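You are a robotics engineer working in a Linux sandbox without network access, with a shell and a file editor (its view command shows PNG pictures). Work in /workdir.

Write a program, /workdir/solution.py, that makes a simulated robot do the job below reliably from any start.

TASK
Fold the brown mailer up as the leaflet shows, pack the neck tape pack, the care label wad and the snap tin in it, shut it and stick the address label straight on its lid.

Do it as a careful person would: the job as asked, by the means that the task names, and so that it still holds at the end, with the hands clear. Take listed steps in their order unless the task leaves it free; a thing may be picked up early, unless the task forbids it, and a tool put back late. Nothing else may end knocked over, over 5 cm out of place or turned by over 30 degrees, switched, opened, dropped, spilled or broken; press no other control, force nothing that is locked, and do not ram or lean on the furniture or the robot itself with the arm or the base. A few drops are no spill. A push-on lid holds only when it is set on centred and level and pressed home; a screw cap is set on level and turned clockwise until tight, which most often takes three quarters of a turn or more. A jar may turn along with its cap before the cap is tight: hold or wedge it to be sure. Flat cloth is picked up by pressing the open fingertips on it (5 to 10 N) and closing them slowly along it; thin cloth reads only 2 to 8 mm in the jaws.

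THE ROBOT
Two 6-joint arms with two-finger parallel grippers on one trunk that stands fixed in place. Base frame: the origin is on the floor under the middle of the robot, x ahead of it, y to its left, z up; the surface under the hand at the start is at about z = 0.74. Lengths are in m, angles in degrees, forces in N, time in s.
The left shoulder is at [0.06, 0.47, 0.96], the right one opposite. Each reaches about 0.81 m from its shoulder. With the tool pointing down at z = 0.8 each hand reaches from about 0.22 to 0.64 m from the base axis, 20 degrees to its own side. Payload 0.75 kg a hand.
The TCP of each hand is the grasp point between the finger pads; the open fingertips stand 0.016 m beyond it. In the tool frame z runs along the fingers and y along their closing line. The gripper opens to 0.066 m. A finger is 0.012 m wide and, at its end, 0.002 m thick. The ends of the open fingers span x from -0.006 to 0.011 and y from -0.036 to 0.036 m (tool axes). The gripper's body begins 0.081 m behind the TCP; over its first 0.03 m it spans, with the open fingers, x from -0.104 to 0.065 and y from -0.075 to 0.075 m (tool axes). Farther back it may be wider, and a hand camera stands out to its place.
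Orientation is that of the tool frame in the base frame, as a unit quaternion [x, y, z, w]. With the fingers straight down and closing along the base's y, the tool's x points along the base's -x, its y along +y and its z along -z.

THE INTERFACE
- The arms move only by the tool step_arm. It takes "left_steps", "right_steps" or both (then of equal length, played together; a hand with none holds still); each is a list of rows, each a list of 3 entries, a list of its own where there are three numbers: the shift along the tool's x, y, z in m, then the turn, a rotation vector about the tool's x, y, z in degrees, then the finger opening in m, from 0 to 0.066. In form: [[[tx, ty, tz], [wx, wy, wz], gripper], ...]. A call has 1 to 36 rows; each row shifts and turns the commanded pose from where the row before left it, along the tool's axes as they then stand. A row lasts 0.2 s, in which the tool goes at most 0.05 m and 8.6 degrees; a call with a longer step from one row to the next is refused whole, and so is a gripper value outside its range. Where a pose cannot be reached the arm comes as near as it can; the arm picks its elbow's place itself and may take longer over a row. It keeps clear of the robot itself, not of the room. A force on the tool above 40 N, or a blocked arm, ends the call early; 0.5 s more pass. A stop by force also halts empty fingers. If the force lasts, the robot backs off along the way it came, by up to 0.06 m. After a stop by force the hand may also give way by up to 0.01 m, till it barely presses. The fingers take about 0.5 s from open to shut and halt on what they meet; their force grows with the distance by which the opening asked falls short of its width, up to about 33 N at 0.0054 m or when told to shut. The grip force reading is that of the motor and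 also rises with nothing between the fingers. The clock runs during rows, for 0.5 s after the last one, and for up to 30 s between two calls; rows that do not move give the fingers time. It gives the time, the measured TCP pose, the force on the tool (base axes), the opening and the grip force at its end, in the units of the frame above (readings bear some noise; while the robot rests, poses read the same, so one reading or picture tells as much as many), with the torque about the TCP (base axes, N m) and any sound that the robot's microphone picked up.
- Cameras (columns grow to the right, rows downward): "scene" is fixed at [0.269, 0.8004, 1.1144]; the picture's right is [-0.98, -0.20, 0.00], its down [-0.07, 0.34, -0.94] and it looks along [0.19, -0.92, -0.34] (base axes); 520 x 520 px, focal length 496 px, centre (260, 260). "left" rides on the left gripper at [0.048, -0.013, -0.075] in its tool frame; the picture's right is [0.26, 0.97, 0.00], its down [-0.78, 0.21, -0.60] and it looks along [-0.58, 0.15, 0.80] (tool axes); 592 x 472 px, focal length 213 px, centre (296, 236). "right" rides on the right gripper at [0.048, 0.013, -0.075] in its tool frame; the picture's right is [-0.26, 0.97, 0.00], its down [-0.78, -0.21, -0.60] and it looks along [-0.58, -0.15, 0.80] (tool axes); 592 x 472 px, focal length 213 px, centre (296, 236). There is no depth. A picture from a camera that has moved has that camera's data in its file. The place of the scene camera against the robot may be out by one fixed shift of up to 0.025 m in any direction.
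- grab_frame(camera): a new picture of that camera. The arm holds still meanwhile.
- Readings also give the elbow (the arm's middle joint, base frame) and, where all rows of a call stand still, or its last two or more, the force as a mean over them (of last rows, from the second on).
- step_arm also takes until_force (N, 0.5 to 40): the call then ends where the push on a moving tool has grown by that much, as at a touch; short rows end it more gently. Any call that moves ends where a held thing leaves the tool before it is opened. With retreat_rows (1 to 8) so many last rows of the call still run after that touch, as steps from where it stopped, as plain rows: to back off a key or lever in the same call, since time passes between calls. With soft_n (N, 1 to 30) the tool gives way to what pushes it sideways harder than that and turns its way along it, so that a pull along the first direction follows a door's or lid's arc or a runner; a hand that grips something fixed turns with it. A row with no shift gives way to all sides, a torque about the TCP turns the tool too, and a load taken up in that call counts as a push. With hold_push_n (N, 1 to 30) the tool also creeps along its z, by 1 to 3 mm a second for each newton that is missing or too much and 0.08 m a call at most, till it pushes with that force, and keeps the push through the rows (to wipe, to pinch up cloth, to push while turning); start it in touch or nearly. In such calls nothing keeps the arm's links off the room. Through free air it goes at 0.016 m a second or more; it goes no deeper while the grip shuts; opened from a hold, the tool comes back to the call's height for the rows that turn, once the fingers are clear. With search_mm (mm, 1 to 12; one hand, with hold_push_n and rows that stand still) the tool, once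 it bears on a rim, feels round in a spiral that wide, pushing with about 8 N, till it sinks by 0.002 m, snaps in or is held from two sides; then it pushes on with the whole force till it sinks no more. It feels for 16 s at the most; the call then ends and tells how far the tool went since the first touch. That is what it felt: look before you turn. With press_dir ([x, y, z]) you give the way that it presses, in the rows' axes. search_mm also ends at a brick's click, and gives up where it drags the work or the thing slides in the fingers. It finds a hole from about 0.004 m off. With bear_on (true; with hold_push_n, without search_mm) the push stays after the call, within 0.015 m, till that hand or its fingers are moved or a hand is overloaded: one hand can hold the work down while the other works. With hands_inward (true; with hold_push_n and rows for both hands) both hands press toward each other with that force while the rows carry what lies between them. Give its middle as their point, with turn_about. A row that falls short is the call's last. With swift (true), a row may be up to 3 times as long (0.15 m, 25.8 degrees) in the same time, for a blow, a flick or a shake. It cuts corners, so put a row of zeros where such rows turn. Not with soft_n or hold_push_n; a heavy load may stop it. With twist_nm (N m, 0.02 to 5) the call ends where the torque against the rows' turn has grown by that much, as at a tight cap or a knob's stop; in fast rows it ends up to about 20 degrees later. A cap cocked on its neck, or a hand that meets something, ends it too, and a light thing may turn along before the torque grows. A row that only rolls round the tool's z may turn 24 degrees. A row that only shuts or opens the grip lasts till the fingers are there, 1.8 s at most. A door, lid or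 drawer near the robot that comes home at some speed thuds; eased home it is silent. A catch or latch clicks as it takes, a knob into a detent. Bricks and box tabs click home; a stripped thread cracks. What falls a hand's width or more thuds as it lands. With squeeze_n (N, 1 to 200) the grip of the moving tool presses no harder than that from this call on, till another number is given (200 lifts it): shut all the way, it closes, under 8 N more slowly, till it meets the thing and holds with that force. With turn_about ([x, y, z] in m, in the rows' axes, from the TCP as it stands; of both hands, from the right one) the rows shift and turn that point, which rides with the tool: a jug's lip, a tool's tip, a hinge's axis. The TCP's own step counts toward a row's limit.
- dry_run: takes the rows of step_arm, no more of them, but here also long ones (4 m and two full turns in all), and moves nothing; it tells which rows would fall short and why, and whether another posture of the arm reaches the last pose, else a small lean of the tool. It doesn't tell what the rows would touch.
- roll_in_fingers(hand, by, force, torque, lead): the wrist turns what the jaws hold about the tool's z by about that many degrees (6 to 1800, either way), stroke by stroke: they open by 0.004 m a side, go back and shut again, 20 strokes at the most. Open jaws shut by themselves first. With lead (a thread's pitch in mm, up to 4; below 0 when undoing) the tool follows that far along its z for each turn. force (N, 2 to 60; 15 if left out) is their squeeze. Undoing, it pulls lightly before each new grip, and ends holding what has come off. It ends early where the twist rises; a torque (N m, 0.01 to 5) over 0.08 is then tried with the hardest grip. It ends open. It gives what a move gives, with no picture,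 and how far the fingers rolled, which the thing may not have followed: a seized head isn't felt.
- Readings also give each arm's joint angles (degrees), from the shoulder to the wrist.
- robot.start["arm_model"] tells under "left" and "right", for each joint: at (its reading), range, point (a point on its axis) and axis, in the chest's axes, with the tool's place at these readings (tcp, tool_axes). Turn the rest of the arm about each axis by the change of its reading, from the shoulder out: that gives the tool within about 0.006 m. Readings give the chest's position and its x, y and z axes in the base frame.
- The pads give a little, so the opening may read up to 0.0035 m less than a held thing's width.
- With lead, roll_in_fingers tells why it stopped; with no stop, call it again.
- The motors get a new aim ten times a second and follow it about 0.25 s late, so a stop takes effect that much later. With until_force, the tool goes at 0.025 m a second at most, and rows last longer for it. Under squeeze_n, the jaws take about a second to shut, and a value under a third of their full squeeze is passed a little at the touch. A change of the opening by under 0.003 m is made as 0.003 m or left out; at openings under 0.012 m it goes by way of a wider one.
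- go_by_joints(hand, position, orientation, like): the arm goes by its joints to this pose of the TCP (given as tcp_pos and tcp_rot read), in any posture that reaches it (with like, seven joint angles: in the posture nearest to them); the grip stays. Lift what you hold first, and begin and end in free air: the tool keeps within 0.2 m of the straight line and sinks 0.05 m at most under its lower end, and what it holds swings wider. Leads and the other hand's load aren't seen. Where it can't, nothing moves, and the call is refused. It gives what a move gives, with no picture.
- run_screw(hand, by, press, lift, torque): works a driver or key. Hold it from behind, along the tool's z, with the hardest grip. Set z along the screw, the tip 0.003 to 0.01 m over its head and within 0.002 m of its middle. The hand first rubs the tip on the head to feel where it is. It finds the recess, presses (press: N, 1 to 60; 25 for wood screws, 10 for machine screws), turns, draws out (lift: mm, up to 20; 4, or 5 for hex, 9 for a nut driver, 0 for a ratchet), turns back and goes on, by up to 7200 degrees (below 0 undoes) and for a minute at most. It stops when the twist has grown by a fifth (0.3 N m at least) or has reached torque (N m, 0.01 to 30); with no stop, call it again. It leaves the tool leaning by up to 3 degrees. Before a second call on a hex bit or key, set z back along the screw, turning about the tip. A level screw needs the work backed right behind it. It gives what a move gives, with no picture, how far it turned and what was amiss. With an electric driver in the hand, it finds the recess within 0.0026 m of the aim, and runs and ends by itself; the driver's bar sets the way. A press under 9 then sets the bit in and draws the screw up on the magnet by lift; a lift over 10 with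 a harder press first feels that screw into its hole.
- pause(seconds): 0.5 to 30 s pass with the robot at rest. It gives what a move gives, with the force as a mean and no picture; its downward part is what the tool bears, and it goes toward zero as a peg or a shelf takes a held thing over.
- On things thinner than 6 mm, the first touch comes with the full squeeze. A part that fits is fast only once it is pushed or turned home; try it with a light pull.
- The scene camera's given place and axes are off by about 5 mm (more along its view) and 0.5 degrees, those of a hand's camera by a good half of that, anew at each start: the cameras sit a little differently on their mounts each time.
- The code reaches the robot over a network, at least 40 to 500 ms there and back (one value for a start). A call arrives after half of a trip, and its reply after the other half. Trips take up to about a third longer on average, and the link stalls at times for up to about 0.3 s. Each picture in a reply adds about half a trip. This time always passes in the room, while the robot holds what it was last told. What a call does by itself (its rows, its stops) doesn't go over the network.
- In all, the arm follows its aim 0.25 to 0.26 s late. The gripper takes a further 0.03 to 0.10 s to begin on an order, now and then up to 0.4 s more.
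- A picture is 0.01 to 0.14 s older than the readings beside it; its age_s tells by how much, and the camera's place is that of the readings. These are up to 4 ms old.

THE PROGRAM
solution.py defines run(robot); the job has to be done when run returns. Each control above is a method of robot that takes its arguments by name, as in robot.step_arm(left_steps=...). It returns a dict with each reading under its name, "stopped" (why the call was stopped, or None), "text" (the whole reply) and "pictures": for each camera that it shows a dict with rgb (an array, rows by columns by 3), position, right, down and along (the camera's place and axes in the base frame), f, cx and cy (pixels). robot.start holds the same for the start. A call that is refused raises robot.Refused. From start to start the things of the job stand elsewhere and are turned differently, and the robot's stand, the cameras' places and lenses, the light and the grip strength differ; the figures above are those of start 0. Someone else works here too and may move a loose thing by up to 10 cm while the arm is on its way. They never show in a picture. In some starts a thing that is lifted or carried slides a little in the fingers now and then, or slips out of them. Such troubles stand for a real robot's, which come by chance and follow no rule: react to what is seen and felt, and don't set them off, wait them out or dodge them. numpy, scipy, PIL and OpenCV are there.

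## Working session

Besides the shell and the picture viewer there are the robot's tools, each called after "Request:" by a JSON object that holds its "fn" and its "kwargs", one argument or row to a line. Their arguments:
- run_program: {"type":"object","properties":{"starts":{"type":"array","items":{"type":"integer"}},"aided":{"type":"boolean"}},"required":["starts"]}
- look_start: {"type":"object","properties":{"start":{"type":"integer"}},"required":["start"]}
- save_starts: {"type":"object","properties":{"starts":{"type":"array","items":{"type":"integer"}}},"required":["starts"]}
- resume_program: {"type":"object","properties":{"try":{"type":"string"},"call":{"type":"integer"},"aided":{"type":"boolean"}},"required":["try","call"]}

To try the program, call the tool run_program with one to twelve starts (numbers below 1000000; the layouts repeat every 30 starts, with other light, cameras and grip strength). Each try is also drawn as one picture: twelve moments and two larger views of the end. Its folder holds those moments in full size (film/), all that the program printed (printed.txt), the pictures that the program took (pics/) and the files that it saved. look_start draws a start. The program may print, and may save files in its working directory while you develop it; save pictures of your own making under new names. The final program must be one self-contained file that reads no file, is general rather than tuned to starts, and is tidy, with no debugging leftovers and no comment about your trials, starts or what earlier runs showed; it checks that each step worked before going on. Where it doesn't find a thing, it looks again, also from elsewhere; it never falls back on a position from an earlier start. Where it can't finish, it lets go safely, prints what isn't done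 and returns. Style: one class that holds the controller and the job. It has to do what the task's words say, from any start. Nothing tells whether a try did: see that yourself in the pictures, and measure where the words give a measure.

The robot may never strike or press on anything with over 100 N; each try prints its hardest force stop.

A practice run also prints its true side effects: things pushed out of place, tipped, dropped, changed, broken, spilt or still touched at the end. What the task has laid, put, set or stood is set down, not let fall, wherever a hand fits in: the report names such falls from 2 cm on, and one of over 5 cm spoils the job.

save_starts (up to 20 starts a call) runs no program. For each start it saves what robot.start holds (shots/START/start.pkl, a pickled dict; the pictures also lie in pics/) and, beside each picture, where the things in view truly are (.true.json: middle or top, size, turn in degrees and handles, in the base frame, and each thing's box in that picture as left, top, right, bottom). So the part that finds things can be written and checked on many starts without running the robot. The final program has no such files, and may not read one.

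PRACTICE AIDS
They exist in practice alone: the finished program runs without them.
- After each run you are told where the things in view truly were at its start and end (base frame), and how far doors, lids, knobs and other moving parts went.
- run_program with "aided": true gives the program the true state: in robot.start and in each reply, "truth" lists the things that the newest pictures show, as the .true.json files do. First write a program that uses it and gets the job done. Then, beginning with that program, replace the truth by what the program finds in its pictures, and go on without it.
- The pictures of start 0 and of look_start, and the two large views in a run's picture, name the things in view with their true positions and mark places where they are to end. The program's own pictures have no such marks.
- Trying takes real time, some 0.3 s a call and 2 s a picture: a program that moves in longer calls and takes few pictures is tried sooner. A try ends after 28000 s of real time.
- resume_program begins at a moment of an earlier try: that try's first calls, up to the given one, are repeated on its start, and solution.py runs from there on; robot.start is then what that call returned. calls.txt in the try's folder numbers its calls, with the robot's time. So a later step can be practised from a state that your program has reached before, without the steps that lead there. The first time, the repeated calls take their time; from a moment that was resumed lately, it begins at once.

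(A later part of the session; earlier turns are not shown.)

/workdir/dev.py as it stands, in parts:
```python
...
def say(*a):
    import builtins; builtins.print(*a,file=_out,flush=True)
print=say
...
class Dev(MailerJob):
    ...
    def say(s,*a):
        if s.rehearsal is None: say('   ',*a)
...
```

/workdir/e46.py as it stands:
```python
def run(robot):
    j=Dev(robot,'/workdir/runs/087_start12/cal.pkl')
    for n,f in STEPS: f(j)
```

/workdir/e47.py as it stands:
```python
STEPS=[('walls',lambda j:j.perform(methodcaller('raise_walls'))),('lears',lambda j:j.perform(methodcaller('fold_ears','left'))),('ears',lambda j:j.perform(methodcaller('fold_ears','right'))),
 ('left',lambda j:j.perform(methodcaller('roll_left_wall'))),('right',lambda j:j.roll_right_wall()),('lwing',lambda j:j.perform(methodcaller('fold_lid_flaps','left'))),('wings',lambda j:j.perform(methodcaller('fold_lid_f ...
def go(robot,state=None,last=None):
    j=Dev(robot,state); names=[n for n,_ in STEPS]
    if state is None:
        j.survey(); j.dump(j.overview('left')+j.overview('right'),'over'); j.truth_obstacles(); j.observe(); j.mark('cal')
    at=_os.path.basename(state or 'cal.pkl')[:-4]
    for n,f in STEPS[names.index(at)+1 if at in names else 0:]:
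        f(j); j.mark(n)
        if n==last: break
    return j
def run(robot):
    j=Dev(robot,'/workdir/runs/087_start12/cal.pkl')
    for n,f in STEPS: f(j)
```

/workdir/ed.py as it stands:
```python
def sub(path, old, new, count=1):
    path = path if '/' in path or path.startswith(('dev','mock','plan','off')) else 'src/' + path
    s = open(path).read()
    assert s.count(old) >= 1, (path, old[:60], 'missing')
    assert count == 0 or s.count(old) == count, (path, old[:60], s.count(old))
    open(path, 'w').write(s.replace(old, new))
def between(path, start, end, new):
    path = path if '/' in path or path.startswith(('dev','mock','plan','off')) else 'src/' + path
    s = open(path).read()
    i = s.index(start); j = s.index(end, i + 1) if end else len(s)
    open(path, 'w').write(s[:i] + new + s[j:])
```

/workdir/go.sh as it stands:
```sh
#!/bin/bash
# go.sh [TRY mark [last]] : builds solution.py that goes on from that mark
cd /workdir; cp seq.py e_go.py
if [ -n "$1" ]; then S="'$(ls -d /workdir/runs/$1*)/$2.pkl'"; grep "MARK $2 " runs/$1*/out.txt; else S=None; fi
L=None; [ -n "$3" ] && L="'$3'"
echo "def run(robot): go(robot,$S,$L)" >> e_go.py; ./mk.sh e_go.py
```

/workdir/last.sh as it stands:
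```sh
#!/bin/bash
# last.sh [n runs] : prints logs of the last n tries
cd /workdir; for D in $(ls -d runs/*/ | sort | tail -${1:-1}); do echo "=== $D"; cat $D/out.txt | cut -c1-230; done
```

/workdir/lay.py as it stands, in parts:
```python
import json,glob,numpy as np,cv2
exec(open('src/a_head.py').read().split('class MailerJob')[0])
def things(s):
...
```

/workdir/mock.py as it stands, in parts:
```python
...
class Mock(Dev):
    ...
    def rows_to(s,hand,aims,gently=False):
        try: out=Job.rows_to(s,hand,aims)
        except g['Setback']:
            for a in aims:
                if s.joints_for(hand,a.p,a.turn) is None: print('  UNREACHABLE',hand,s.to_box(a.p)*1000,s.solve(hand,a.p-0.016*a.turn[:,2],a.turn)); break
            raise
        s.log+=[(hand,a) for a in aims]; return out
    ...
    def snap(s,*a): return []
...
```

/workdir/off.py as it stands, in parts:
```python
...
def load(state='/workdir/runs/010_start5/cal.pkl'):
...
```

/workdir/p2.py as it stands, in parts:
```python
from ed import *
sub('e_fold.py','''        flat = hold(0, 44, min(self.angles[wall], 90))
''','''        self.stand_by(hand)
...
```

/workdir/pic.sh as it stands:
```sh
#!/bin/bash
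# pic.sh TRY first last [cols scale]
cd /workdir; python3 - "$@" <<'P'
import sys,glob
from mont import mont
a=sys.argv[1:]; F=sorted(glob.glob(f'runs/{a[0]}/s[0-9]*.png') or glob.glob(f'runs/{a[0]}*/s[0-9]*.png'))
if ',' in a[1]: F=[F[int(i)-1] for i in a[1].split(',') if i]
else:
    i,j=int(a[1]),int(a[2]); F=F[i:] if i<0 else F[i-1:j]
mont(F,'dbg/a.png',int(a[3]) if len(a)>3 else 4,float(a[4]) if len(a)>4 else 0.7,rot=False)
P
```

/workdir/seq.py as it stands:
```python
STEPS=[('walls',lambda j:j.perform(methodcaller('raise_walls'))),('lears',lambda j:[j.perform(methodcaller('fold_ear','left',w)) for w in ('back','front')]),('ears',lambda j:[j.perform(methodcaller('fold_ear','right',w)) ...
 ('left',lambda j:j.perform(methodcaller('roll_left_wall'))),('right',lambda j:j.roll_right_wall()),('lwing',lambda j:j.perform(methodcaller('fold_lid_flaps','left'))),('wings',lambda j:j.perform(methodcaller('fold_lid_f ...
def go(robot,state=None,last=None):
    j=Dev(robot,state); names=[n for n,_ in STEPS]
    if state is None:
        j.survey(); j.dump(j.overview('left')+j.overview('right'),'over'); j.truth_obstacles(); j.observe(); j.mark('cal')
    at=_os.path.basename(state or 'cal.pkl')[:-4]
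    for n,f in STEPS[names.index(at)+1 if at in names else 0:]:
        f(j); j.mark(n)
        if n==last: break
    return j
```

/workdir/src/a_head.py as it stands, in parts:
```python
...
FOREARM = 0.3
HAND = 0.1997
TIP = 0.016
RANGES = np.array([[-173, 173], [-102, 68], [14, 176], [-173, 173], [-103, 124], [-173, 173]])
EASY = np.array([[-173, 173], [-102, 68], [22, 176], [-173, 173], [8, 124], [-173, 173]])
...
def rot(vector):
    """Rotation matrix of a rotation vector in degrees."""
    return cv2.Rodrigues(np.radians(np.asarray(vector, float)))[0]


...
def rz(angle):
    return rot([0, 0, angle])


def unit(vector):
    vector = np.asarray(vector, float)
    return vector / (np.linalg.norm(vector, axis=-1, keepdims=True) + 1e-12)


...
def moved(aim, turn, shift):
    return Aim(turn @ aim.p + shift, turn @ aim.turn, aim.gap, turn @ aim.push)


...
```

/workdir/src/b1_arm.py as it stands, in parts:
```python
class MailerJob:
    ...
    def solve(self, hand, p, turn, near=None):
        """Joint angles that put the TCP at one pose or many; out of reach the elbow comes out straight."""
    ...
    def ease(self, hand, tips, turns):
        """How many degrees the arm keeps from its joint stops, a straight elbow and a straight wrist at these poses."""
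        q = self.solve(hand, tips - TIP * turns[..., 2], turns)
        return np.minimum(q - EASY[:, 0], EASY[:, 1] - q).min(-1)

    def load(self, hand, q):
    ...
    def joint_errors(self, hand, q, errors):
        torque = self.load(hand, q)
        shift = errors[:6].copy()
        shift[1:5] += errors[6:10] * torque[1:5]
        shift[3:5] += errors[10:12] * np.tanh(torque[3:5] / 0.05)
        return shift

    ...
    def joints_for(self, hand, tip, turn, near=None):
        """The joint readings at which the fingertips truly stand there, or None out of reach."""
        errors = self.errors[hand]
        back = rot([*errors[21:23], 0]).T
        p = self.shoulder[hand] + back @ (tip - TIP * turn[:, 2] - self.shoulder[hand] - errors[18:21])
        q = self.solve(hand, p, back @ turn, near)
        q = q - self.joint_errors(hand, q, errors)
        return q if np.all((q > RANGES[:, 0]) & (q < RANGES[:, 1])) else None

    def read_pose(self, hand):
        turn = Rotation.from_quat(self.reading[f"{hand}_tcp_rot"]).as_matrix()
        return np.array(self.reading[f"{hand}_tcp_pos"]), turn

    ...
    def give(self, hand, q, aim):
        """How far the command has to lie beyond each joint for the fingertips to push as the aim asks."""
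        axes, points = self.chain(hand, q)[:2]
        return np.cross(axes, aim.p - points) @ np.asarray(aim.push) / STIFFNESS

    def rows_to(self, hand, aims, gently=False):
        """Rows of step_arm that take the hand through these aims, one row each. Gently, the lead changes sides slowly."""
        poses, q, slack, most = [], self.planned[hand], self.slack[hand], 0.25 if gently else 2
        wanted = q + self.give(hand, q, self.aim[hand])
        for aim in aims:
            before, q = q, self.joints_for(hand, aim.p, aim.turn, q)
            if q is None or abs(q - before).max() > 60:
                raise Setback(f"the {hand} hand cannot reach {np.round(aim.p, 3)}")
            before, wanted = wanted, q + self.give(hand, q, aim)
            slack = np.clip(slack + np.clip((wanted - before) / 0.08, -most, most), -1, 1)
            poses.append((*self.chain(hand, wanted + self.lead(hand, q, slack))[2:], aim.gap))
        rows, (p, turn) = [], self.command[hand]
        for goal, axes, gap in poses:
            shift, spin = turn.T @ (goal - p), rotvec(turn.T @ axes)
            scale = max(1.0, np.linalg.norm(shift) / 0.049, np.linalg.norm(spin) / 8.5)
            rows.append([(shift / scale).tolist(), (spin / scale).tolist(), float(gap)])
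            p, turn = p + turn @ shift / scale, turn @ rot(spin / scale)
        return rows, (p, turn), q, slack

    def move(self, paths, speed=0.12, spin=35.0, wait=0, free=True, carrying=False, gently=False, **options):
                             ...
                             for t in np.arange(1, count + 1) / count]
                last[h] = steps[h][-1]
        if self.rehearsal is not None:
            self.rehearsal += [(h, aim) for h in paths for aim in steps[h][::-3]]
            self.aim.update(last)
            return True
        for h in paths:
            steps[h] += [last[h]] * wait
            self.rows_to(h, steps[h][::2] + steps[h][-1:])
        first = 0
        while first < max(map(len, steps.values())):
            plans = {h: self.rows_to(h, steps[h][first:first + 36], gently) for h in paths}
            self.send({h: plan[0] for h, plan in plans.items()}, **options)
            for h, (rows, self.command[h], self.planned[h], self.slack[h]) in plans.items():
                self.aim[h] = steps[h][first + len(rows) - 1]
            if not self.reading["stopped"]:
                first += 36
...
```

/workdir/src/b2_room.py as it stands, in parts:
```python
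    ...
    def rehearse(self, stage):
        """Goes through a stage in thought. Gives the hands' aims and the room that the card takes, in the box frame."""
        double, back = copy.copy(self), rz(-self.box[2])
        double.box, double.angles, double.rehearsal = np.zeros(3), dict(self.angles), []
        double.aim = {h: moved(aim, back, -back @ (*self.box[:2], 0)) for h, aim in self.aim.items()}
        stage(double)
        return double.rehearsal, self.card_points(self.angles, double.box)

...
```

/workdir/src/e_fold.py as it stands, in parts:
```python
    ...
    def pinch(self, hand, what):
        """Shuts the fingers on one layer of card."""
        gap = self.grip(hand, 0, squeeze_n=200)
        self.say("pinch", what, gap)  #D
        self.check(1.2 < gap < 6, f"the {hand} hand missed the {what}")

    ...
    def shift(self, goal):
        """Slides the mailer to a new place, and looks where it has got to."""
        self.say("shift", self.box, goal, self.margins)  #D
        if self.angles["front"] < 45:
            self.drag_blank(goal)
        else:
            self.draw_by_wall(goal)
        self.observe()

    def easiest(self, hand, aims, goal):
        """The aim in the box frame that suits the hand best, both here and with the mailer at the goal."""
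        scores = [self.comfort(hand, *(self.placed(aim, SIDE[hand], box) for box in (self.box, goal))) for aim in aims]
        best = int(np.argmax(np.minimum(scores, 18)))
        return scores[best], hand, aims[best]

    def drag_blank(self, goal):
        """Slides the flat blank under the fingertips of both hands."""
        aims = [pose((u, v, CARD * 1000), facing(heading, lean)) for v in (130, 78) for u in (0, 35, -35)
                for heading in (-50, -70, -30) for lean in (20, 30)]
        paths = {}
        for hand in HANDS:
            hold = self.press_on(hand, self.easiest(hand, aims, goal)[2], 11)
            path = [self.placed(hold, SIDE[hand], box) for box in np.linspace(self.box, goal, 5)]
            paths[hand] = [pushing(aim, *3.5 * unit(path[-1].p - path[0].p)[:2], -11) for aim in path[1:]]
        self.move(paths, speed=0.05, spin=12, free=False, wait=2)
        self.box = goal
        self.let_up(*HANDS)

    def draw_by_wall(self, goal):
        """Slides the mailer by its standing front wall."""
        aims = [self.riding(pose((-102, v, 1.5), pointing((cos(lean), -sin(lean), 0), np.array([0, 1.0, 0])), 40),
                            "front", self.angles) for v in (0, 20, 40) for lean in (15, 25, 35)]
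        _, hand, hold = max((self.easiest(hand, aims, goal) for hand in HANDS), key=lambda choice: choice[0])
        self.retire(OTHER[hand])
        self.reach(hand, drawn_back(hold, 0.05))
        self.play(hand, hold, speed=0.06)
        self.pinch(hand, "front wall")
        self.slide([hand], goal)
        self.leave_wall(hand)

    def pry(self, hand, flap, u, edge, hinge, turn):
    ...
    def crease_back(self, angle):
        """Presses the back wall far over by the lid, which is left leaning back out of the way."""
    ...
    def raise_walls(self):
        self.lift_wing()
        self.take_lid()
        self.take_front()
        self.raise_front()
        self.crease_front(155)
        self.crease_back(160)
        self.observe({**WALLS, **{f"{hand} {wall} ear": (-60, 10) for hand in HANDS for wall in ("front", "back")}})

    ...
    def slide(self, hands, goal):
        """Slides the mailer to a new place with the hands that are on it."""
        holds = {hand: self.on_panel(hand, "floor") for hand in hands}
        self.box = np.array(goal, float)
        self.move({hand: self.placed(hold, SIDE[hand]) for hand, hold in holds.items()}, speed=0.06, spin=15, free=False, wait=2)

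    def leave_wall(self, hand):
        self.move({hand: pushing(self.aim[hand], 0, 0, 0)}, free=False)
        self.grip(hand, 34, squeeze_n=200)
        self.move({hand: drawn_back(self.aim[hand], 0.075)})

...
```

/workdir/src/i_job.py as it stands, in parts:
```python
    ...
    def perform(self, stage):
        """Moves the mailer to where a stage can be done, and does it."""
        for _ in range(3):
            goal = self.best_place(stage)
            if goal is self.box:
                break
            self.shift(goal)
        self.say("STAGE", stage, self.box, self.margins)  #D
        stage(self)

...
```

View /workdir/dbg/a.png

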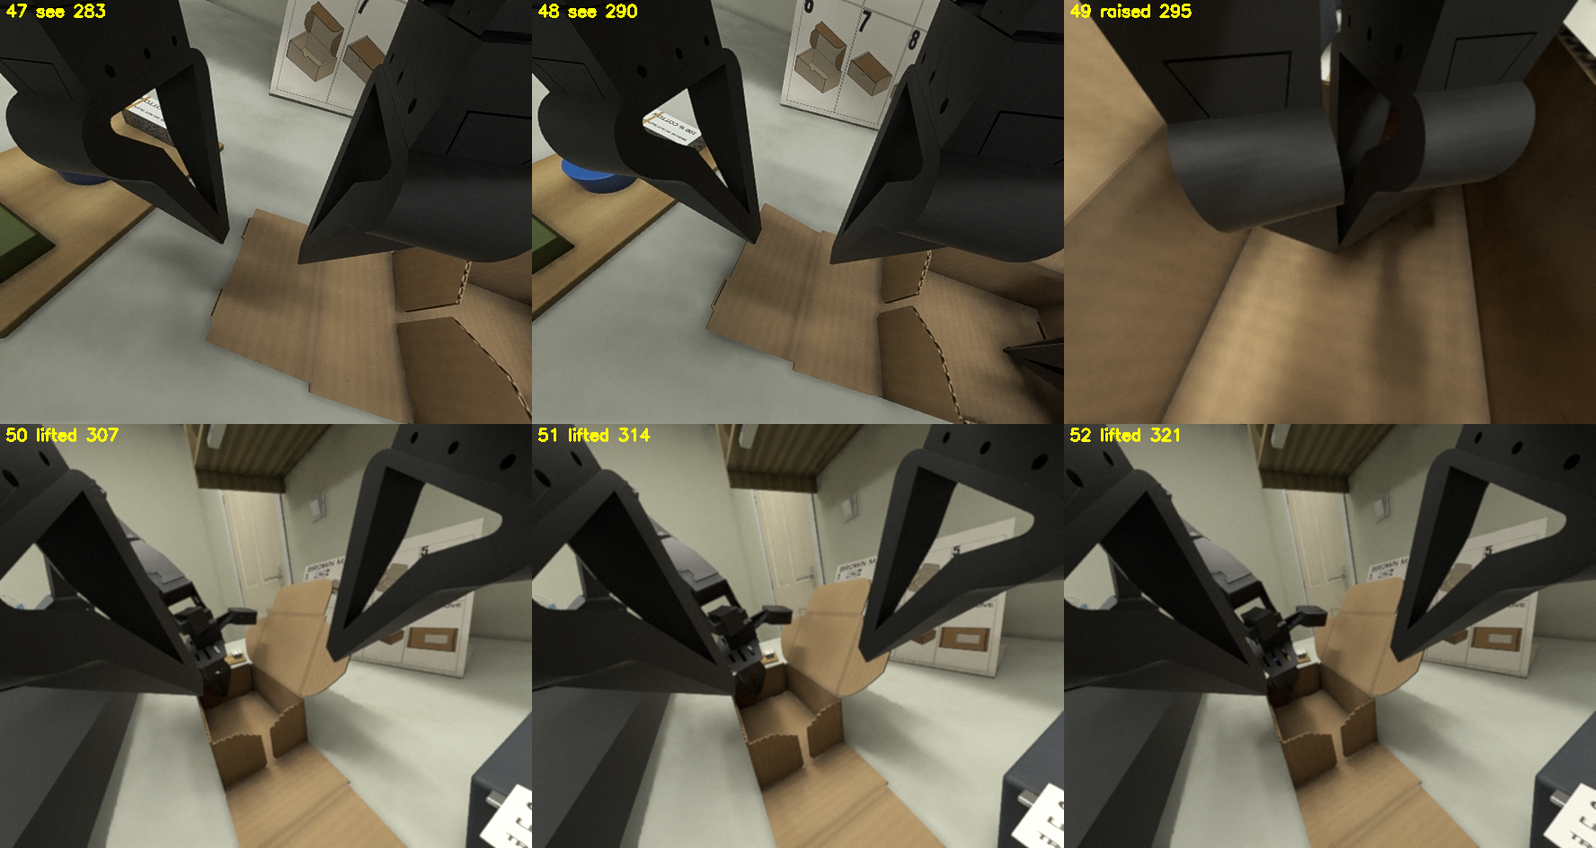

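```bash
cd /workdir && for r in 088_start1 088_start12 088_start9; do grep 'drag_blank' runs/$r/trace.txt | grep -v 'travel\|relax'| cut -c1-150 | head -7; echo; done; grep -c . runs/088_start12/trace.txt; grep 'draw_by_wall' runs/088_start12/trace.txt | head -12 | cut -c1-150
```

```text
52 t106 drag_blank>press_on lx4 [35.1 77.8 10.8] F[-5  4  3] g0.0 
53 t108 drag_blank>press_on lx4 [34.6 78.   5.8] F[ 2 -1 22] g0.0 
56 t114 drag_blank>press_on rx4 [ 35.  -79.4  10.9] F[-4 -9  3] g0.0 
57 t116 drag_blank>press_on rx4 [ 34.6 -80.5   5.8] F[-2 -1 18] g0.0 
59 t121 shift>drag_blank lx14 [47.  31.2  6.4] F[-6 13 20] g0.0 rx14 [ 108.8 -116.4    5.7] F[0 9 8] g0.0 
60 t123 drag_blank>let_up lx3 [36.8 77.4 13.9] F[-1  0 -4] g0.0 rx3 [ 35.6 -77.9  11.8] F[ 0  2 -4] g0.0 
61 t124 drag_blank>let_up lx3 [29.5 96.9 67.8] F[ 5 -5 -5] g0.0 rx3 [ 28.4 -96.3  67.4] F[ 6  8 -3] g0.0 

52 t92 drag_blank>press_on lx4 [ 34.2 131.2  11.5] F[-6  3  3] g0.0 
53 t94 drag_blank>press_on lx4 [ 34.6 131.4   6.6] F[ 2  1 20] g0.0 
56 t100 drag_blank>press_on rx4 [ 35.9 -78.3  12.1] F[ -4 -10   3] g0.0 
57 t101 drag_blank>press_on rx4 [ 38.  -80.2   4.8] F[ 2  4 17] g0.0 
59 t107 shift>drag_blank lx18 [-27.2  83.3   7.2] F[ 8 -2  2] g0.0 rx18 [ 99.8 -88.8   5. ] F[-8 -5 10] g0.0 
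60 t108 drag_blank>let_up lx3 [ 37.1 129.9  14.6] F[ 1 -1 -5] g0.0 rx3 [ 34.4 -77.   11.8] F[ 2  3 -4] g0.0 
61 t110 drag_blank>let_up lx3 [ 27.  156.6  66.4] F[ 6 -4 -4] g0.0 rx3 [ 29.1 -96.9  67. ] F[ 5  9 -4] g0.0 

48 t100 drag_blank>press_on lx4 [ 0.3 76.9 11.1] F[-5  3  3] g0.0 
49 t102 drag_blank>press_on lx4 [ 1.9 78.7  6. ] F[-4  3 26] g0.0 
52 t108 drag_blank>press_on rx4 [  -1.4 -130.2   13. ] F[ -8 -11   3] g0.0 
53 t110 drag_blank>press_on rx4 [  -3.3 -131.     7.3] F[ 2  2 16] g0.0 
55 t117 shift>drag_blank lx23 [-96.6  10.    6.1] F[-1 14 18] g0.0 rx23 [-191.2 -185.3    7. ] F[5 7 6] g0.0 
56 t118 drag_blank>let_up lx3 [ 0.8 78.5 12.1] F[ 1 -1 -6] g0.0 rx3 [   2.3 -128.    15.1] F[-1 -1 -5] g0.0 
57 t120 drag_blank>let_up lx3 [-15.6  87.3  67. ] F[ 3 -6 -4] g0.0 rx3 [ -24.7 -144.    64.4] F[ 2  7 -5] g0.0 

200
184 t354 draw_by_wall>travel lx13 [-52.1  14.2  94.4] F[-4  5  1] g39.9 
185 t356 shift>draw_by_wall lx5 [-54.8   0.4  47.6] F[-3  5  3] g39.9 
187 t360 draw_by_wall>slide lx12 [-54.1   1.   47.4] F[-7  7  3] g2.3 
188 t361 draw_by_wall>leave_wall lx1 [-54.    1.2  47.3] F[-6  6  3] g2.3 
190 t364 draw_by_wall>leave_wall lx4 [-48.5  19.6 119.2] F[-1 -1 -5] g34.6 
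240 t481 draw_by_wall>travel lx10 [-51.7  13.3  94.3] F[-3  3  2] g39.9 
241 t482 shift>draw_by_wall lx5 [-54.5  -1.1  48.2] F[ 1 -1  2] g39.9 
243 t486 draw_by_wall>slide lx6 [-55.   -0.5  47.9] F[ 5 -5 -3] g2.3 
244 t486 draw_by_wall>leave_wall lx1 [-54.9  -0.6  47.9] F[ 5 -6 -3] g2.3 
246 t489 draw_by_wall>leave_wall lx4 [-52.3  20.6 116.4] F[ 0  0 -5] g34.6 
```

```bash
cd /workdir && cat > p3.py <<'E'
from ed import *
between('b1_arm.py','''        """The joint readings at which''','''        q = q - self.joint_errors''','''        """The joint readings at which the fingertips truly stand there, or None. Just out of reach the tool leans."""
        errors = self.errors[hand]
        back = rot([*errors[21:23], 0]).T
        tip, turn = back @ (tip - self.shoulder[hand] - errors[18:21]), back @ turn
        wrist = tip - (HAND + TIP) * turn[:, 2]
        excess, axis = np.linalg.norm(wrist) - STRETCH, np.cross(turn[:, 2], unit(wrist))
        if excess > 0:
            turn = rot(unit(axis) * min(10, np.degrees(excess / (HAND + TIP) / np.linalg.norm(axis)))) @ turn
        q = self.solve(hand, self.shoulder[hand] + tip - TIP * turn[:, 2], turn, near)
''')
sub('a_head.py','HAND = 0.1997\n','STRETCH = 0.599  # farthest that the wrist is taken from the shoulder\nHAND = 0.1997\n')
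sub('e_fold.py','self.crease_back(160)','self.crease_back(168)')
sub('e_fold.py','self.easiest(hand, aims, goal)[2], 11)','self.easiest(hand, aims, goal)[2], 13)')
sub('e_fold.py','[:2], -11) for aim','[:2], -13) for aim')
sub('i_job.py','for _ in range(3):','for _ in range(4):')
sub('i_job.py','self.say("STAGE", stage, self.box, self.margins)','self.say("STAGE", str(stage)[22:], self.box * (1000, 1000, 1), min(self.margins.items(), key=lambda m: m[1]))')
sub('e_fold.py','self.say("shift", self.box, goal, self.margins)','self.say("shift", self.box * (1000, 1000, 1), goal * (1000, 1000, 1))')
E
python3 p3.py; cat seq.py e46.py > e47.py;  python3 mock.py e47.py | grep -v '^  line' | cut -c1-200 | tail -22; ./go.sh 088_start9 cal lears
```

```text
    shift [317.7 149.  -36.9] [310. 100.   0.]
    STAGE 'raise_walls') [310. 100.   0.] ('right ease', 7)
    shift [310. 100.   0.] [360.  40. -30.]
    STAGE 'fold_ear', 'left', 'back') [360.  40. -30.] ('left ease', 10)
    STAGE 'fold_ear', 'left', 'front') [360.  40. -30.] ('right ease', 12)
    shift [360.  40. -30.] [320.  80. -20.]
    STAGE 'fold_ear', 'right', 'back') [320.  80. -20.] ('right ease', 3)
FAILED line 14>1>perform>fold_ear `self.play(hand, *map(hold, (0, 20, 40, 60, 80, 100, 120, 135` the right hand cannot reach [ 0.3 -0.1  0.8]
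MARK cal call 46 t 91.1
```

Request:
{"fn": "resume_program", "kwargs": {
  "try": "088_start9",
  "call": 46,
  "aided": true
}}

```text
start 9: the program ran to its end; ended at 523 s after 183 calls; force stops 0; side effects: none; picture: runs/089_start9/film.png
truly, at the start (base frame, m): brown mailer middle [0.392, 0.172, 0.741], turned -65.0 degrees; neck tape pack middle [0.551, 0.43, 0.756], turned -117.0 degrees; brown mailer inside top [0.395, 0.174, 0.743], turned -65.0 degrees; care label wad middle [0.425, 0.487, 0.757], turned -110.0 degrees; snap tin middle [0.485, 0.455, 0.757], turned -114.0 degrees; address label middle [0.415, -0.206, 0.816], turned -69.0 degrees; brown mailer right front ear middle [0.362, 0.031, 0.741], turned to -0.0 degrees (shut 90.0, open 0.0); brown mailer front wall middle [0.312, 0.135, 0.741], turned to 0.0 degrees (shut 90.0, open 0.0); brown mailer right outer wall middle [0.444, 0.059, 0.741], turned to -0.0 degrees (shut 90.0, open 0.0); brown mailer right wall top middle [0.459, 0.027, 0.741], turned to 0.0 degrees (shut 90.0, open 0.0); brown mailer right inner wall middle [0.474, -0.004, 0.741], turned to 0.0 degrees (shut 90.0, open 0.0); brown mailer left inner wall middle [0.309, 0.348, 0.741], turned to 0.0 degrees (shut 90.0, open 0.0); trim board middle [0.489, 0.458, 0.744], turned -114.0 degrees; brown mailer left front ear middle [0.264, 0.24, 0.741], turned to -0.0 degrees (shut 90.0, open 0.0); brown mailer left wall top middle [0.324, 0.317, 0.741], turned to 0.0 degrees (shut 90.0, open 0.0); brown mailer left back ear middle [0.421, 0.313, 0.741], turned to 0.0 degrees (shut 90.0, open 0.0)
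truly, at the end (base frame, m): brown mailer middle [0.32, 0.018, 0.742], turned -95.0 degrees; neck tape pack middle [0.551, 0.43, 0.756], turned -117.0 degrees; brown mailer inside top [0.324, 0.018, 0.743], turned -95.0 degrees; care label wad middle [0.425, 0.487, 0.757], turned -110.0 degrees; snap tin middle [0.485, 0.455, 0.757], turned -114.0 degrees; address label middle [0.415, -0.206, 0.816], turned -69.0 degrees; brown mailer left lid wing middle [0.403, 0.117, 0.856], turned to 13.4 degrees (shut 90.0, open 0.0); brown mailer right lid wing middle [0.391, -0.093, 0.853], turned to 0.1 degrees (shut 90.0, open 0.0); brown mailer right front ear middle [0.245, -0.089, 0.772], turned to -25.1 degrees (shut 90.0, open 0.0); brown mailer right inner wall middle [0.304, -0.175, 0.742], turned to -0.1 degrees (shut 90.0, open 0.0); brown mailer left inner wall middle [0.335, 0.212, 0.742], turned to 0.0 degrees (shut 90.0, open 0.0); brown mailer right wall top middle [0.307, -0.141, 0.742], turned to 0.1 degrees (shut 90.0, open 0.0); brown mailer left wall top middle [0.333, 0.178, 0.742], turned to 0.0 degrees (shut 90.0, open 0.0); brown mailer left front ear middle [0.296, 0.112, 0.771], turned to 85.4 degrees (shut 90.0, open 0.0); brown mailer left back ear middle [0.357, 0.107, 0.771], turned to 87.2 degrees (shut 90.0, open 0.0); brown mailer right outer wall middle [0.31, -0.106, 0.742], turned to -0.0 degrees (shut 90.0, open 0.0)
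truly, parts that move: brown mailer right front ear turns from 90 (shut) to 0 (open) degrees: -0 at the start, -53.3 to -0 on the way, -25.1 at the end; brown mailer front wall turns from 90 (shut) to 0 (open) degrees: 0 at the start, 0 to 154.5 on the way, 91.6 at the end; brown mailer right outer wall turns from 90 (shut) to 0 (open) degrees: -0 at the start, -0.6 to 0.7 on the way, -0 at the end; brown mailer right wall top turns from 90 (shut) to 0 (open) degrees: 0 at the start, 0 to 0.5 on the way, 0.1 at the end; brown mailer right inner wall turns from 90 (shut) to 0 (open) degrees: 0 at the start, -0.2 to 0 on the way, -0.1 at the end; brown mailer left inner wall turns from 90 (shut) to 0 (open) degrees: 0 at the start, 0 to 0 on the way, 0 at the end; brown mailer left front ear turns from 90 (shut) to 0 (open) degrees: -0 at the start, -25.1 to 143.3 on the way, 85.4 at the end; brown mailer left wall top turns from 90 (shut) to 0 (open) degrees: 0 at the start, 0 to 0 on the way, 0 at the end
```

```bash
cd /workdir && ./last.sh | grep -v '^      fit\|pinch' | sed 's/|.*//' | tail -32
```

```text
[136] see box [0.326, 0.057, 0.742] 3 t0 F=133 B=67 L=-7 lw=5 
    crease 9.0 140.42518343486154 [-12.6  -8.   12.1]
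    crease 10.5 144.17890031069936 [-13.4  -9.4  15.8]
    crease 12.0 146.97650427676302 [-11.1  -2.1  18. ]
    crease 13.5 148.2818732765031 [-10.8  -3.8  19.5]
    crease 15.0 150.48359448942642 [-16.6 -10.9  22.8]
    crease 16.5 151.28321003257957 [-9.7  4.9 22.5]
    crease 18.0 154.0153015953382 [-6.4  8.3 21.8]
[147] front deep box [0.333, 0.057, 0.742] 3 t0 F=149 B=71 L=-9 lw=4 
[151] see box [0.317, 0.056, 0.746] 2 t2 F=91? B=61 L=-4 lw=7 
    slip -1.221175823399423
    crease 9.0 144.52767166251203 [-3.3  0.8 20.2]
    crease 10.5 147.65581169105664 [-3.2 -0.3 22.4]
    crease 12.0 150.20851759067713 [-2.5 -0.8 24.1]
    crease 13.5 152.81841163913202 [-5.2 -0.3 27.2]
    crease 15.0 155.84435102472744 [-3.7 -2.8 26.5]
    crease 16.5 161.20121574470826 [-2.8 -6.2 22.5]
    crease 18.0 165.8749450430358 [ 0.3 -7.7 22.1]
    crease 19.5 166.4952494212403 [-1.6 -5.9 27.7]
    crease 21.0 169.75639119817643 [ 0.3 -6.7 29.2]
[166] back deep box [0.313, 0.067, 0.741] 1 t0 F=91 B=160 L=-51 lw=7 
[173] see box [0.323, 0.065, 0.742] 3 t0 F=91? B=84? L=-28? lw=13 
MARK walls call 173 t 376.2
    shift [325.3  67.8   3.7] [320.  20.  -5.]
[185] see box [0.319, 0.019, 0.741] -4 t0 F=89? B=84? L=-28? lw=13 
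    STAGE 'fold_ear', 'left', 'back') [321.3  21.7  -4. ] ('left ease', 10)
[197] ear box [0.319, 0.019, 0.742] -4 t0 F=89 B=87 L=-30 lw=13 
[207] see box [0.321, 0.018, 0.742] -5 t0 F=89? B=92? L=-30? lw=13 
    STAGE 'fold_ear', 'left', 'front') [323.   21.9  -4.4] ('right ease', 13)
[219] ear box [0.32, 0.019, 0.742] -5 t0 F=88 B=92 L=-30? lw=13? 
[229] see box [0.32, 0.018, 0.742] -5 t0 F=92? B=92? L=-30? lw=13 
MARK lears call 229 t 522.1
```

```bash
cd /workdir && cat > p4.py <<'E'
from ed import *
between('b1_arm.py','''        wrist = tip - (HAND + TIP) * turn[:, 2]''','''    def read_pose''','''        for lean in range(15):
            leant = rot(lean * unit(np.cross(turn[:, 2], tip))) @ turn
            q = self.solve(hand, self.shoulder[hand] + tip - TIP * leant[:, 2], leant, near)
            q = q - self.joint_errors(hand, q, errors)
            if np.all((q > RANGES[:, 0]) & (q < RANGES[:, 1])):
                return q
        return None

''')
sub('a_head.py','STRETCH = 0.599  # farthest that the wrist is taken from the shoulder\n','')
between('a_head.py','RANGES =','STIFFNESS','''RANGES = np.array([[-172, 172], [-101, 67], [20, 175], [-172, 172], [-102, 123.5], [-172, 172]])
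EASY = np.array([[-173, 173], [-102, 68], [22, 176], [-173, 173], [8, 124], [-173, 173]])
''')
sub('b1_arm.py','''        q = self.solve(hand, tips - TIP * turns[..., 2], turns)
''','''        q = self.solve(hand, tips - TIP * turns[..., 2], turns)
        q -= self.joint_errors(hand, np.median(q.reshape(-1, 6), 0), self.errors[hand])
''')
E
python3 p4.py; python3 mock.py e47.py | grep -v '^  line' | cut -c1-200 | tail -22; grep 'crease_back' runs/089_start9/trace.txt | cut -c1-120; ./pic.sh 089_start9 13 20 4 0.7
```

```text
    shift [317.7 149.  -36.9] [310. 100.   0.]
    STAGE 'raise_walls') [310. 100.   0.] ('right ease', 7)
    shift [310. 100.   0.] [360.  40. -30.]
    STAGE 'fold_ear', 'left', 'back') [360.  40. -30.] ('left ease', 8)
    STAGE 'fold_ear', 'left', 'front') [360.  40. -30.] ('right ease', 13)
    shift [360.  40. -30.] [320.  80. -20.]
    STAGE 'fold_ear', 'right', 'back') [320.  80. -20.] ('right ease', 4)
FAILED line 14>1>perform>fold_ear `self.play(hand, *map(hold, (0, 20, 40, 60, 80, 100, 120, 135` the right hand cannot reach [ 0.3 -0.1  0.8]
152 t329 raise_walls>crease_back lx9 [ 55.1  67.4 113.4] F[ 8 -5  3] g2.0 
153 t332 raise_walls>crease_back lx9 [-4.6 65.1 89.9] F[-1  1 17] g2.0 
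154 t334 crease_back>crease lx5 [-7.5 65.4 86.1] F[-3  1 20] g2.0 
155 t335 crease_back>crease lx5 [-10.5  65.5  83.2] F[-3  0 22] g2.0 
156 t337 crease_back>crease lx5 [-13.3  65.3  80.6] F[-2 -1 24] g2.0 
157 t339 crease_back>crease lx5 [-15.2  65.6  78. ] F[-5  0 27] g2.0 
158 t341 crease_back>crease lx5 [-17.4  65.4  74.8] F[-4 -3 26] g2.0 
159 t343 crease_back>crease lx5 [-20.6  65.7  69.1] F[-3 -6 22] g2.3 
160 t345 crease_back>crease lx5 [-23.5  67.   63.7] F[ 0 -8 22] g2.3 
161 t347 crease_back>crease lx5 [-24.   67.1  62.9] F[-2 -6 28] g2.3 
162 t349 crease_back>crease lx5 [-26.3  67.7  58.5] F[ 0 -7 29] g2.9 
163 t350 crease_back>crease lx3 [-23.9  67.4  61.4] F[ 3 -1  8] g2.0 
167 t366 raise_walls>crease_back lx11 [ 76.9  64.4 110.2] F[-8  2  2] g2.0 
168 t367 crease_back>grip lx2 [ 77.4  64.5 110.2] F[-7  1  3] g40.0 
169 t369 raise_walls>crease_back lx4 [ 99.  134.3 148.4] F[-1 -1 -4] g40.0 
```

View /workdir/dbg/a.png

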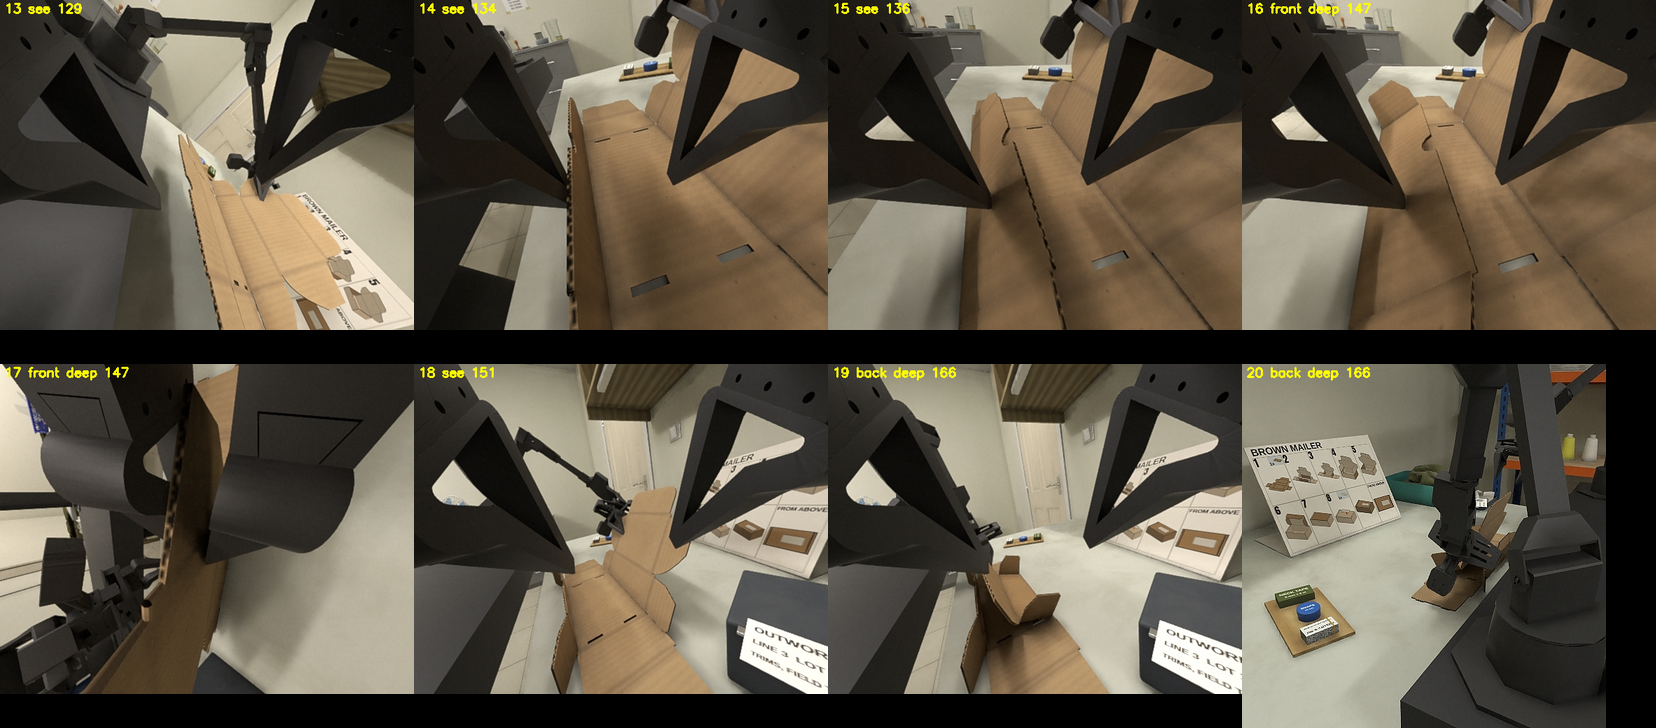

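```bash
cd /workdir && python3 mock.py e47.py | grep -A1 UNREACH | cut -c1-200; python3 - <<'E'
from off import load
import numpy as np
g,j=load('/workdir/runs/087_start12/cal.pkl'); globals().update({k:v for k,v in g.items() if not k.startswith('_') and k not in('print','say')})
print(j.errors['right'][:12])
j.box=np.array([0.32,0.08,-20]); j.angles.update(front=90,back=90,lid=-30)
aims,_=j.rehearse(methodcaller('fold_ear','right','back'))
last=None
for h,a in aims:
    if h=='right':
        a=moved(a,rz(-20),(0.32,0.08,0)); q=j.joints_for(h,a.p,a.turn); q2=j.joints_for(h,a.p,a.turn,last); last=q2
        print(q,q2,j.ease(h,a.p,a.turn).round())
E
```

```text
[ 0.1 -0.  -0.6  2.  -0.9 -0.2  0.  -0.   0.1 -0.  -0.  -0. ]
[ 70.2  -2.7 133.2 -50.9  14.7  59.6] [ 70.2  -2.7 133.2 -50.9  14.7  59.6] 7.0
[ 51.5  19.  119.1  40.3  15.4 -56.8] [  51.5   19.   119.1 -139.7  -13.7  123.2] 8.0
[ 52.7  28.4 113.5  51.2  12.2 -67. ] [  52.7   28.4  113.5 -128.8  -10.5  113. ] 4.0
[ 52.1  23.7 116.5  45.6  13.6 -61.9] [  52.1   23.7  116.5 -134.4  -11.9  118.1] 6.0
[ 63.   62.9  38.  -10.3  91.4 140. ] [ 63.   62.9  38.  -10.3  91.4 140. ] 5.0
[ 65.3  58.4  47.2 -14.6  85.6 127.8] [ 65.3  58.4  47.2 -14.6  85.6 127.8] 10.0
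[ 67.9  53.6  57.8 -20.7  78.4 117. ] [ 67.9  53.6  57.8 -20.7  78.4 117. ] 14.0
[ 70.2  46.6  72.7 -27.9  66.1 105.6] [ 70.2  46.6  72.7 -27.9  66.1 105.6] 21.0
[ 69.9  39.6  86.8 -32.1  51.8  92.2] [ 69.9  39.6  86.8 -32.1  51.8  92.2] 28.0
[ 66.9  34.2  96.9 -30.6  38.7  71.6] [ 66.9  34.2  96.9 -30.6  38.7  71.6] 31.0
[ 62.7  30.6 104.2 -23.9  26.8  44.7] [ 62.7  30.6 104.2 -23.9  26.8  44.7] 19.0
[ 57.2  28.4 111.    0.6  13.5  -1.3] [ 57.2  28.4 111.    0.6  13.5  -1.3] 6.0
[ 72.2  45.6  76.7 -34.   63.5 106.7] [ 72.2  45.6  76.7 -34.   63.5 106.7] 22.0
[ 69.4  50.2  65.1 -24.6  72.7 111.4] [ 69.4  50.2  65.1 -24.6  72.7 111.4] 18.0
[ 66.4  56.6  51.2 -17.   83.  123.3] [ 66.4  56.6  51.2 -17.   83.  123.3] 11.0
[ 63.8  61.4  40.9 -11.8  89.7 135.9] [ 63.8  61.4  40.9 -11.8  89.7 135.9] 6.0
[ 72.2  45.6  76.7 -34.   63.5 106.7] [ 72.2  45.6  76.7 -34.   63.5 106.7] 22.0
[ 74.9  41.3  75.5 -32.3  69.4 105.7] [ 74.9  41.3  75.5 -32.3  69.4 105.7] 27.0
[ 70.2  -2.7 133.2 -50.9  14.7  59.6] [ 70.2  -2.7 133.2 -50.9  14.7  59.6] 7.0
```

```bash
cd /workdir && cat > p5.py <<'E'
from ed import *
sub('b1_arm.py','self.rows_to(h, steps[h][::2] + steps[h][-1:])','self.rows_to(h, steps[h])')
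sub('b1_arm.py','abs(q - before).max() > 60','abs(q - before).max() > 75')
sub('e_fold.py','''        self.pinch(hand, "front wall")
        self.slide([hand], goal)
        self.leave_wall(hand)
''','''        self.snap("astride", "scene")  #D
        self.pinch(hand, "front wall")
        self.snap("pinched", "scene")  #D
        self.slide([hand], goal)
        self.snap("slid", "scene")  #D
        self.leave_wall(hand)
''')
E
python3 p5.py; python3 mock.py e47.py | grep -v '^  line' | cut -c1-200 | tail -22; ./go.sh 089_start9 lears right
```

```text
    shift [317.7 149.  -36.9] [310. 100.   0.]
    STAGE 'raise_walls') [310. 100.   0.] ('right ease', 7)
    shift [310. 100.   0.] [360.  40. -30.]
    STAGE 'fold_ear', 'left', 'back') [360.  40. -30.] ('left ease', 8)
    STAGE 'fold_ear', 'left', 'front') [360.  40. -30.] ('right ease', 13)
    shift [360.  40. -30.] [320.  80. -20.]
    STAGE 'fold_ear', 'right', 'back') [320.  80. -20.] ('right ease', 4)
    shift [320.  80. -20.] [330. 120.   0.]
    STAGE 'fold_ear', 'right', 'front') [330. 120.   0.] ('left ease', 10)
    shift [330. 120.   0.] [370.  60. -30.]
    STAGE 'roll_left_wall') [370.  60. -30.] ('right ease', 11)
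    shift [370.  60. -30.] [270.  60.   0.]
    STAGE 'begin_right_wall') [270.  60.   0.] ('right ease', 10)
    STAGE 'fold_lid_flaps', 'left') [350.  40.  -5.] ('right room', 14)
    STAGE 'fold_lid_flaps', 'right') [350.  40.  -5.] ('right room', 7)
mock ok
MARK lears call 229 t 522.1
```

Request:
{"fn": "resume_program", "kwargs": {
  "try": "089_start9",
  "call": 229,
  "aided": true
}}

```text
start 9: the program ran to its end; ended at 813 s after 125 calls; force stops 0; side effects: tp box left side is still touched; tp box left inner is still touched; picture: runs/090_start9/film.png
truly, at the start (base frame, m): brown mailer middle [0.392, 0.172, 0.741], turned -65.0 degrees; neck tape pack middle [0.551, 0.43, 0.756], turned -117.0 degrees; brown mailer inside top [0.395, 0.174, 0.743], turned -65.0 degrees; care label wad middle [0.425, 0.487, 0.757], turned -110.0 degrees; snap tin middle [0.485, 0.455, 0.757], turned -114.0 degrees; address label middle [0.415, -0.206, 0.816], turned -69.0 degrees; brown mailer right front ear middle [0.362, 0.031, 0.741], turned to -0.0 degrees (shut 90.0, open 0.0); brown mailer front wall middle [0.312, 0.135, 0.741], turned to 0.0 degrees (shut 90.0, open 0.0); brown mailer right outer wall middle [0.444, 0.059, 0.741], turned to -0.0 degrees (shut 90.0, open 0.0); brown mailer right wall top middle [0.459, 0.027, 0.741], turned to 0.0 degrees (shut 90.0, open 0.0); brown mailer right inner wall middle [0.474, -0.004, 0.741], turned to 0.0 degrees (shut 90.0, open 0.0); brown mailer left inner wall middle [0.309, 0.348, 0.741], turned to 0.0 degrees (shut 90.0, open 0.0); trim board middle [0.489, 0.458, 0.744], turned -114.0 degrees; brown mailer left front ear middle [0.264, 0.24, 0.741], turned to -0.0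 degrees (shut 90.0, open 0.0); brown mailer left wall top middle [0.324, 0.317, 0.741], turned to 0.0 degrees (shut 90.0, open 0.0); brown mailer left back ear middle [0.421, 0.313, 0.741], turned to 0.0 degrees (shut 90.0, open 0.0)
truly, at the end (base frame, m): brown mailer middle [0.325, 0.089, 0.743], turned -86.0 degrees; neck tape pack middle [0.551, 0.43, 0.756], turned -117.0 degrees; brown mailer inside top [0.329, 0.09, 0.745], turned -86.0 degrees; care label wad middle [0.425, 0.487, 0.757], turned -110.0 degrees; snap tin middle [0.485, 0.455, 0.757], turned -114.0 degrees; address label middle [0.415, -0.206, 0.816], turned -69.0 degrees; brown mailer left outer wall middle [0.319, 0.182, 0.774], turned to 90.4 degrees (shut 90.0, open 0.0); brown mailer left inner wall middle [0.319, 0.176, 0.778], turned to 119.0 degrees (shut 90.0, open 0.0); brown mailer left front ear middle [0.287, 0.177, 0.773], turned to 89.9 degrees (shut 90.0, open 0.0); brown mailer left wall top middle [0.319, 0.179, 0.807], turned to 60.6 degrees (shut 90.0, open 0.0); brown mailer left back ear middle [0.353, 0.181, 0.775], turned to 89.9 degrees (shut 90.0, open 0.0); brown mailer front wall middle [0.268, 0.086, 0.774], turned to 88.9 degrees (shut 90.0, open 0.0); brown mailer back wall middle [0.384, 0.093, 0.775], turned to 85.5 degrees (shut 90.0, open 0.0); brown mailer left lid wing middle [0.406, 0.2, 0.855], turned to 13.5 degrees (shut 90.0, open 0.0); brown mailer lid middle [0.417, 0.096, 0.852], turned to -29.7 degrees (shut 90.0, open 0.0); brown mailer right lid wing middle [0.423, -0.009, 0.853], turned to 1.1 degrees (shut 90.0, open 0.0)
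truly, parts that move: brown mailer right front ear turns from 90 (shut) to 0 (open) degrees: -0 at the start, -53.3 to 144.8 on the way, 86.3 at the end; brown mailer front wall turns from 90 (shut) to 0 (open) degrees: 0 at the start, 0 to 154.5 on the way, 88.9 at the end; brown mailer right outer wall turns from 90 (shut) to 0 (open) degrees: -0 at the start, -0.6 to 0.7 on the way, 0 at the end; brown mailer right wall top turns from 90 (shut) to 0 (open) degrees: 0 at the start, 0 to 0.5 on the way, 0.1 at the end; brown mailer right inner wall turns from 90 (shut) to 0 (open) degrees: 0 at the start, -0.2 to 0 on the way, -0 at the end; brown mailer left inner wall turns from 90 (shut) to 0 (open) degrees: 0 at the start, -0.1 to 131.5 on the way, 119 at the end; brown mailer left front ear turns from 90 (shut) to 0 (open) degrees: -0 at the start, -25.1 to 143.3 on the way, 89.9 at the end; brown mailer left wall top turns from 90 (shut) to 0 (open) degrees: 0 at the start, -1.8 to 60.6 on the way, 60.6 at the end
```

```bash
cd /workdir && ./last.sh | grep -v '^      fit\|pinch ' | sed 's/|.*//' | tail -52
```

```text
=== runs/090_start9/
    shift [322.2  21.6  -4.3] [290.  60.   0.]
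[233] astride box [0.32, 0.018, 0.742] -5 t0 F=92 B=92 L=-30 lw=13? 
[235] pinched box [0.319, 0.019, 0.742] -5 t0 F=91 B=92 L=-30 lw=13? 
[237] slid box [0.287, 0.055, 0.743] -1 t1 F=91 B=92 L=-30 lw=13? 
[244] see box [0.288, 0.056, 0.741] 0 t0 F=91? B=92? L=-30? lw=13 
    STAGE 'fold_ear', 'right', 'back') [290.1  59.2  -0.3] ('right room', 12)
[256] ear box [0.287, 0.056, 0.742] -1 t0 F=91 B=87 L=-31 lw=13? rw=1 
[266] see box [0.288, 0.056, 0.741] 0 t0 F=91? B=90? L=-32? lw=13 rw=1 
    shift [290.2  58.8   0.1] [330. 100.   5.]
[270] astride box [0.288, 0.056, 0.741] 0 t0 F=91 B=90 L=-32 lw=13? rw=1 
[272] pinched box [0.289, 0.056, 0.742] 0 t0 F=91 B=90 L=-32 lw=13? rw=1 
[274] slid box [0.325, 0.095, 0.741] 4 t0 F=92 B=86 L=-31 lw=13? rw=1 
[281] see box [0.326, 0.095, 0.741] 5 t0 F=92? B=86? L=-31? lw=13 rw=1 
    STAGE 'fold_ear', 'right', 'front') [328.3  98.7   4.8] ('left ease', 12)
[293] ear box [0.326, 0.095, 0.742] 4 t0 F=87 B=86 L=-31? lw=13? rw=1? 
[303] see box [0.325, 0.095, 0.741] 5 t0 F=91? B=86? L=-30? lw=13 rw=1 
MARK ears call 303 t 696.3
    STAGE 'roll_left_wall') [327.2  97.9   4.9] ('left ease', 5)
[310] see box [0.325, 0.095, 0.741] 5 t0 F=91 B=86 L=-30? lw=13? rw=1? 
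[319] see box [0.325, 0.094, 0.741] 5 t0 F=91 B=86 L=-30? lw=13? rw=1? 
[324] raised box [0.323, 0.095, 0.741] 6 t0 F=89 B=86 L=-30? lw=13 rw=1? 
[335] lifted box [0.323, 0.095, 0.742] 5 t1 F=89 B=86 L=-30 lw=13 rw=1 
  STOP 340 step_arm stopped in row 16 (left hand): the held thing left the tool; the commanded pose is now the measured one
[342] lifted box [0.324, 0.095, 0.746] 6 t2 F=89 B=86 L=-30 lw=14 rw=1 
  STOP 343 step_arm stopped in row 5 (left hand): the held thing left the tool; the commanded pose is now the measured one
[349] lifted box [0.327, 0.091, 0.746] 6 t3 F=89 B=85 L=-30 lw=14 rw=1 
  STOP 350 step_arm stopped in row 7 (left hand): the held thing left the tool; the commanded pose is now the measured one
ERROR Setback('the tabs of the left wall did not click home') run:1645 > go:1642 > <lambda>:1635 > perform:1540 > roll_left_wall:1323 > finish_roll:1337 > lock_side:1292 > check:990
```

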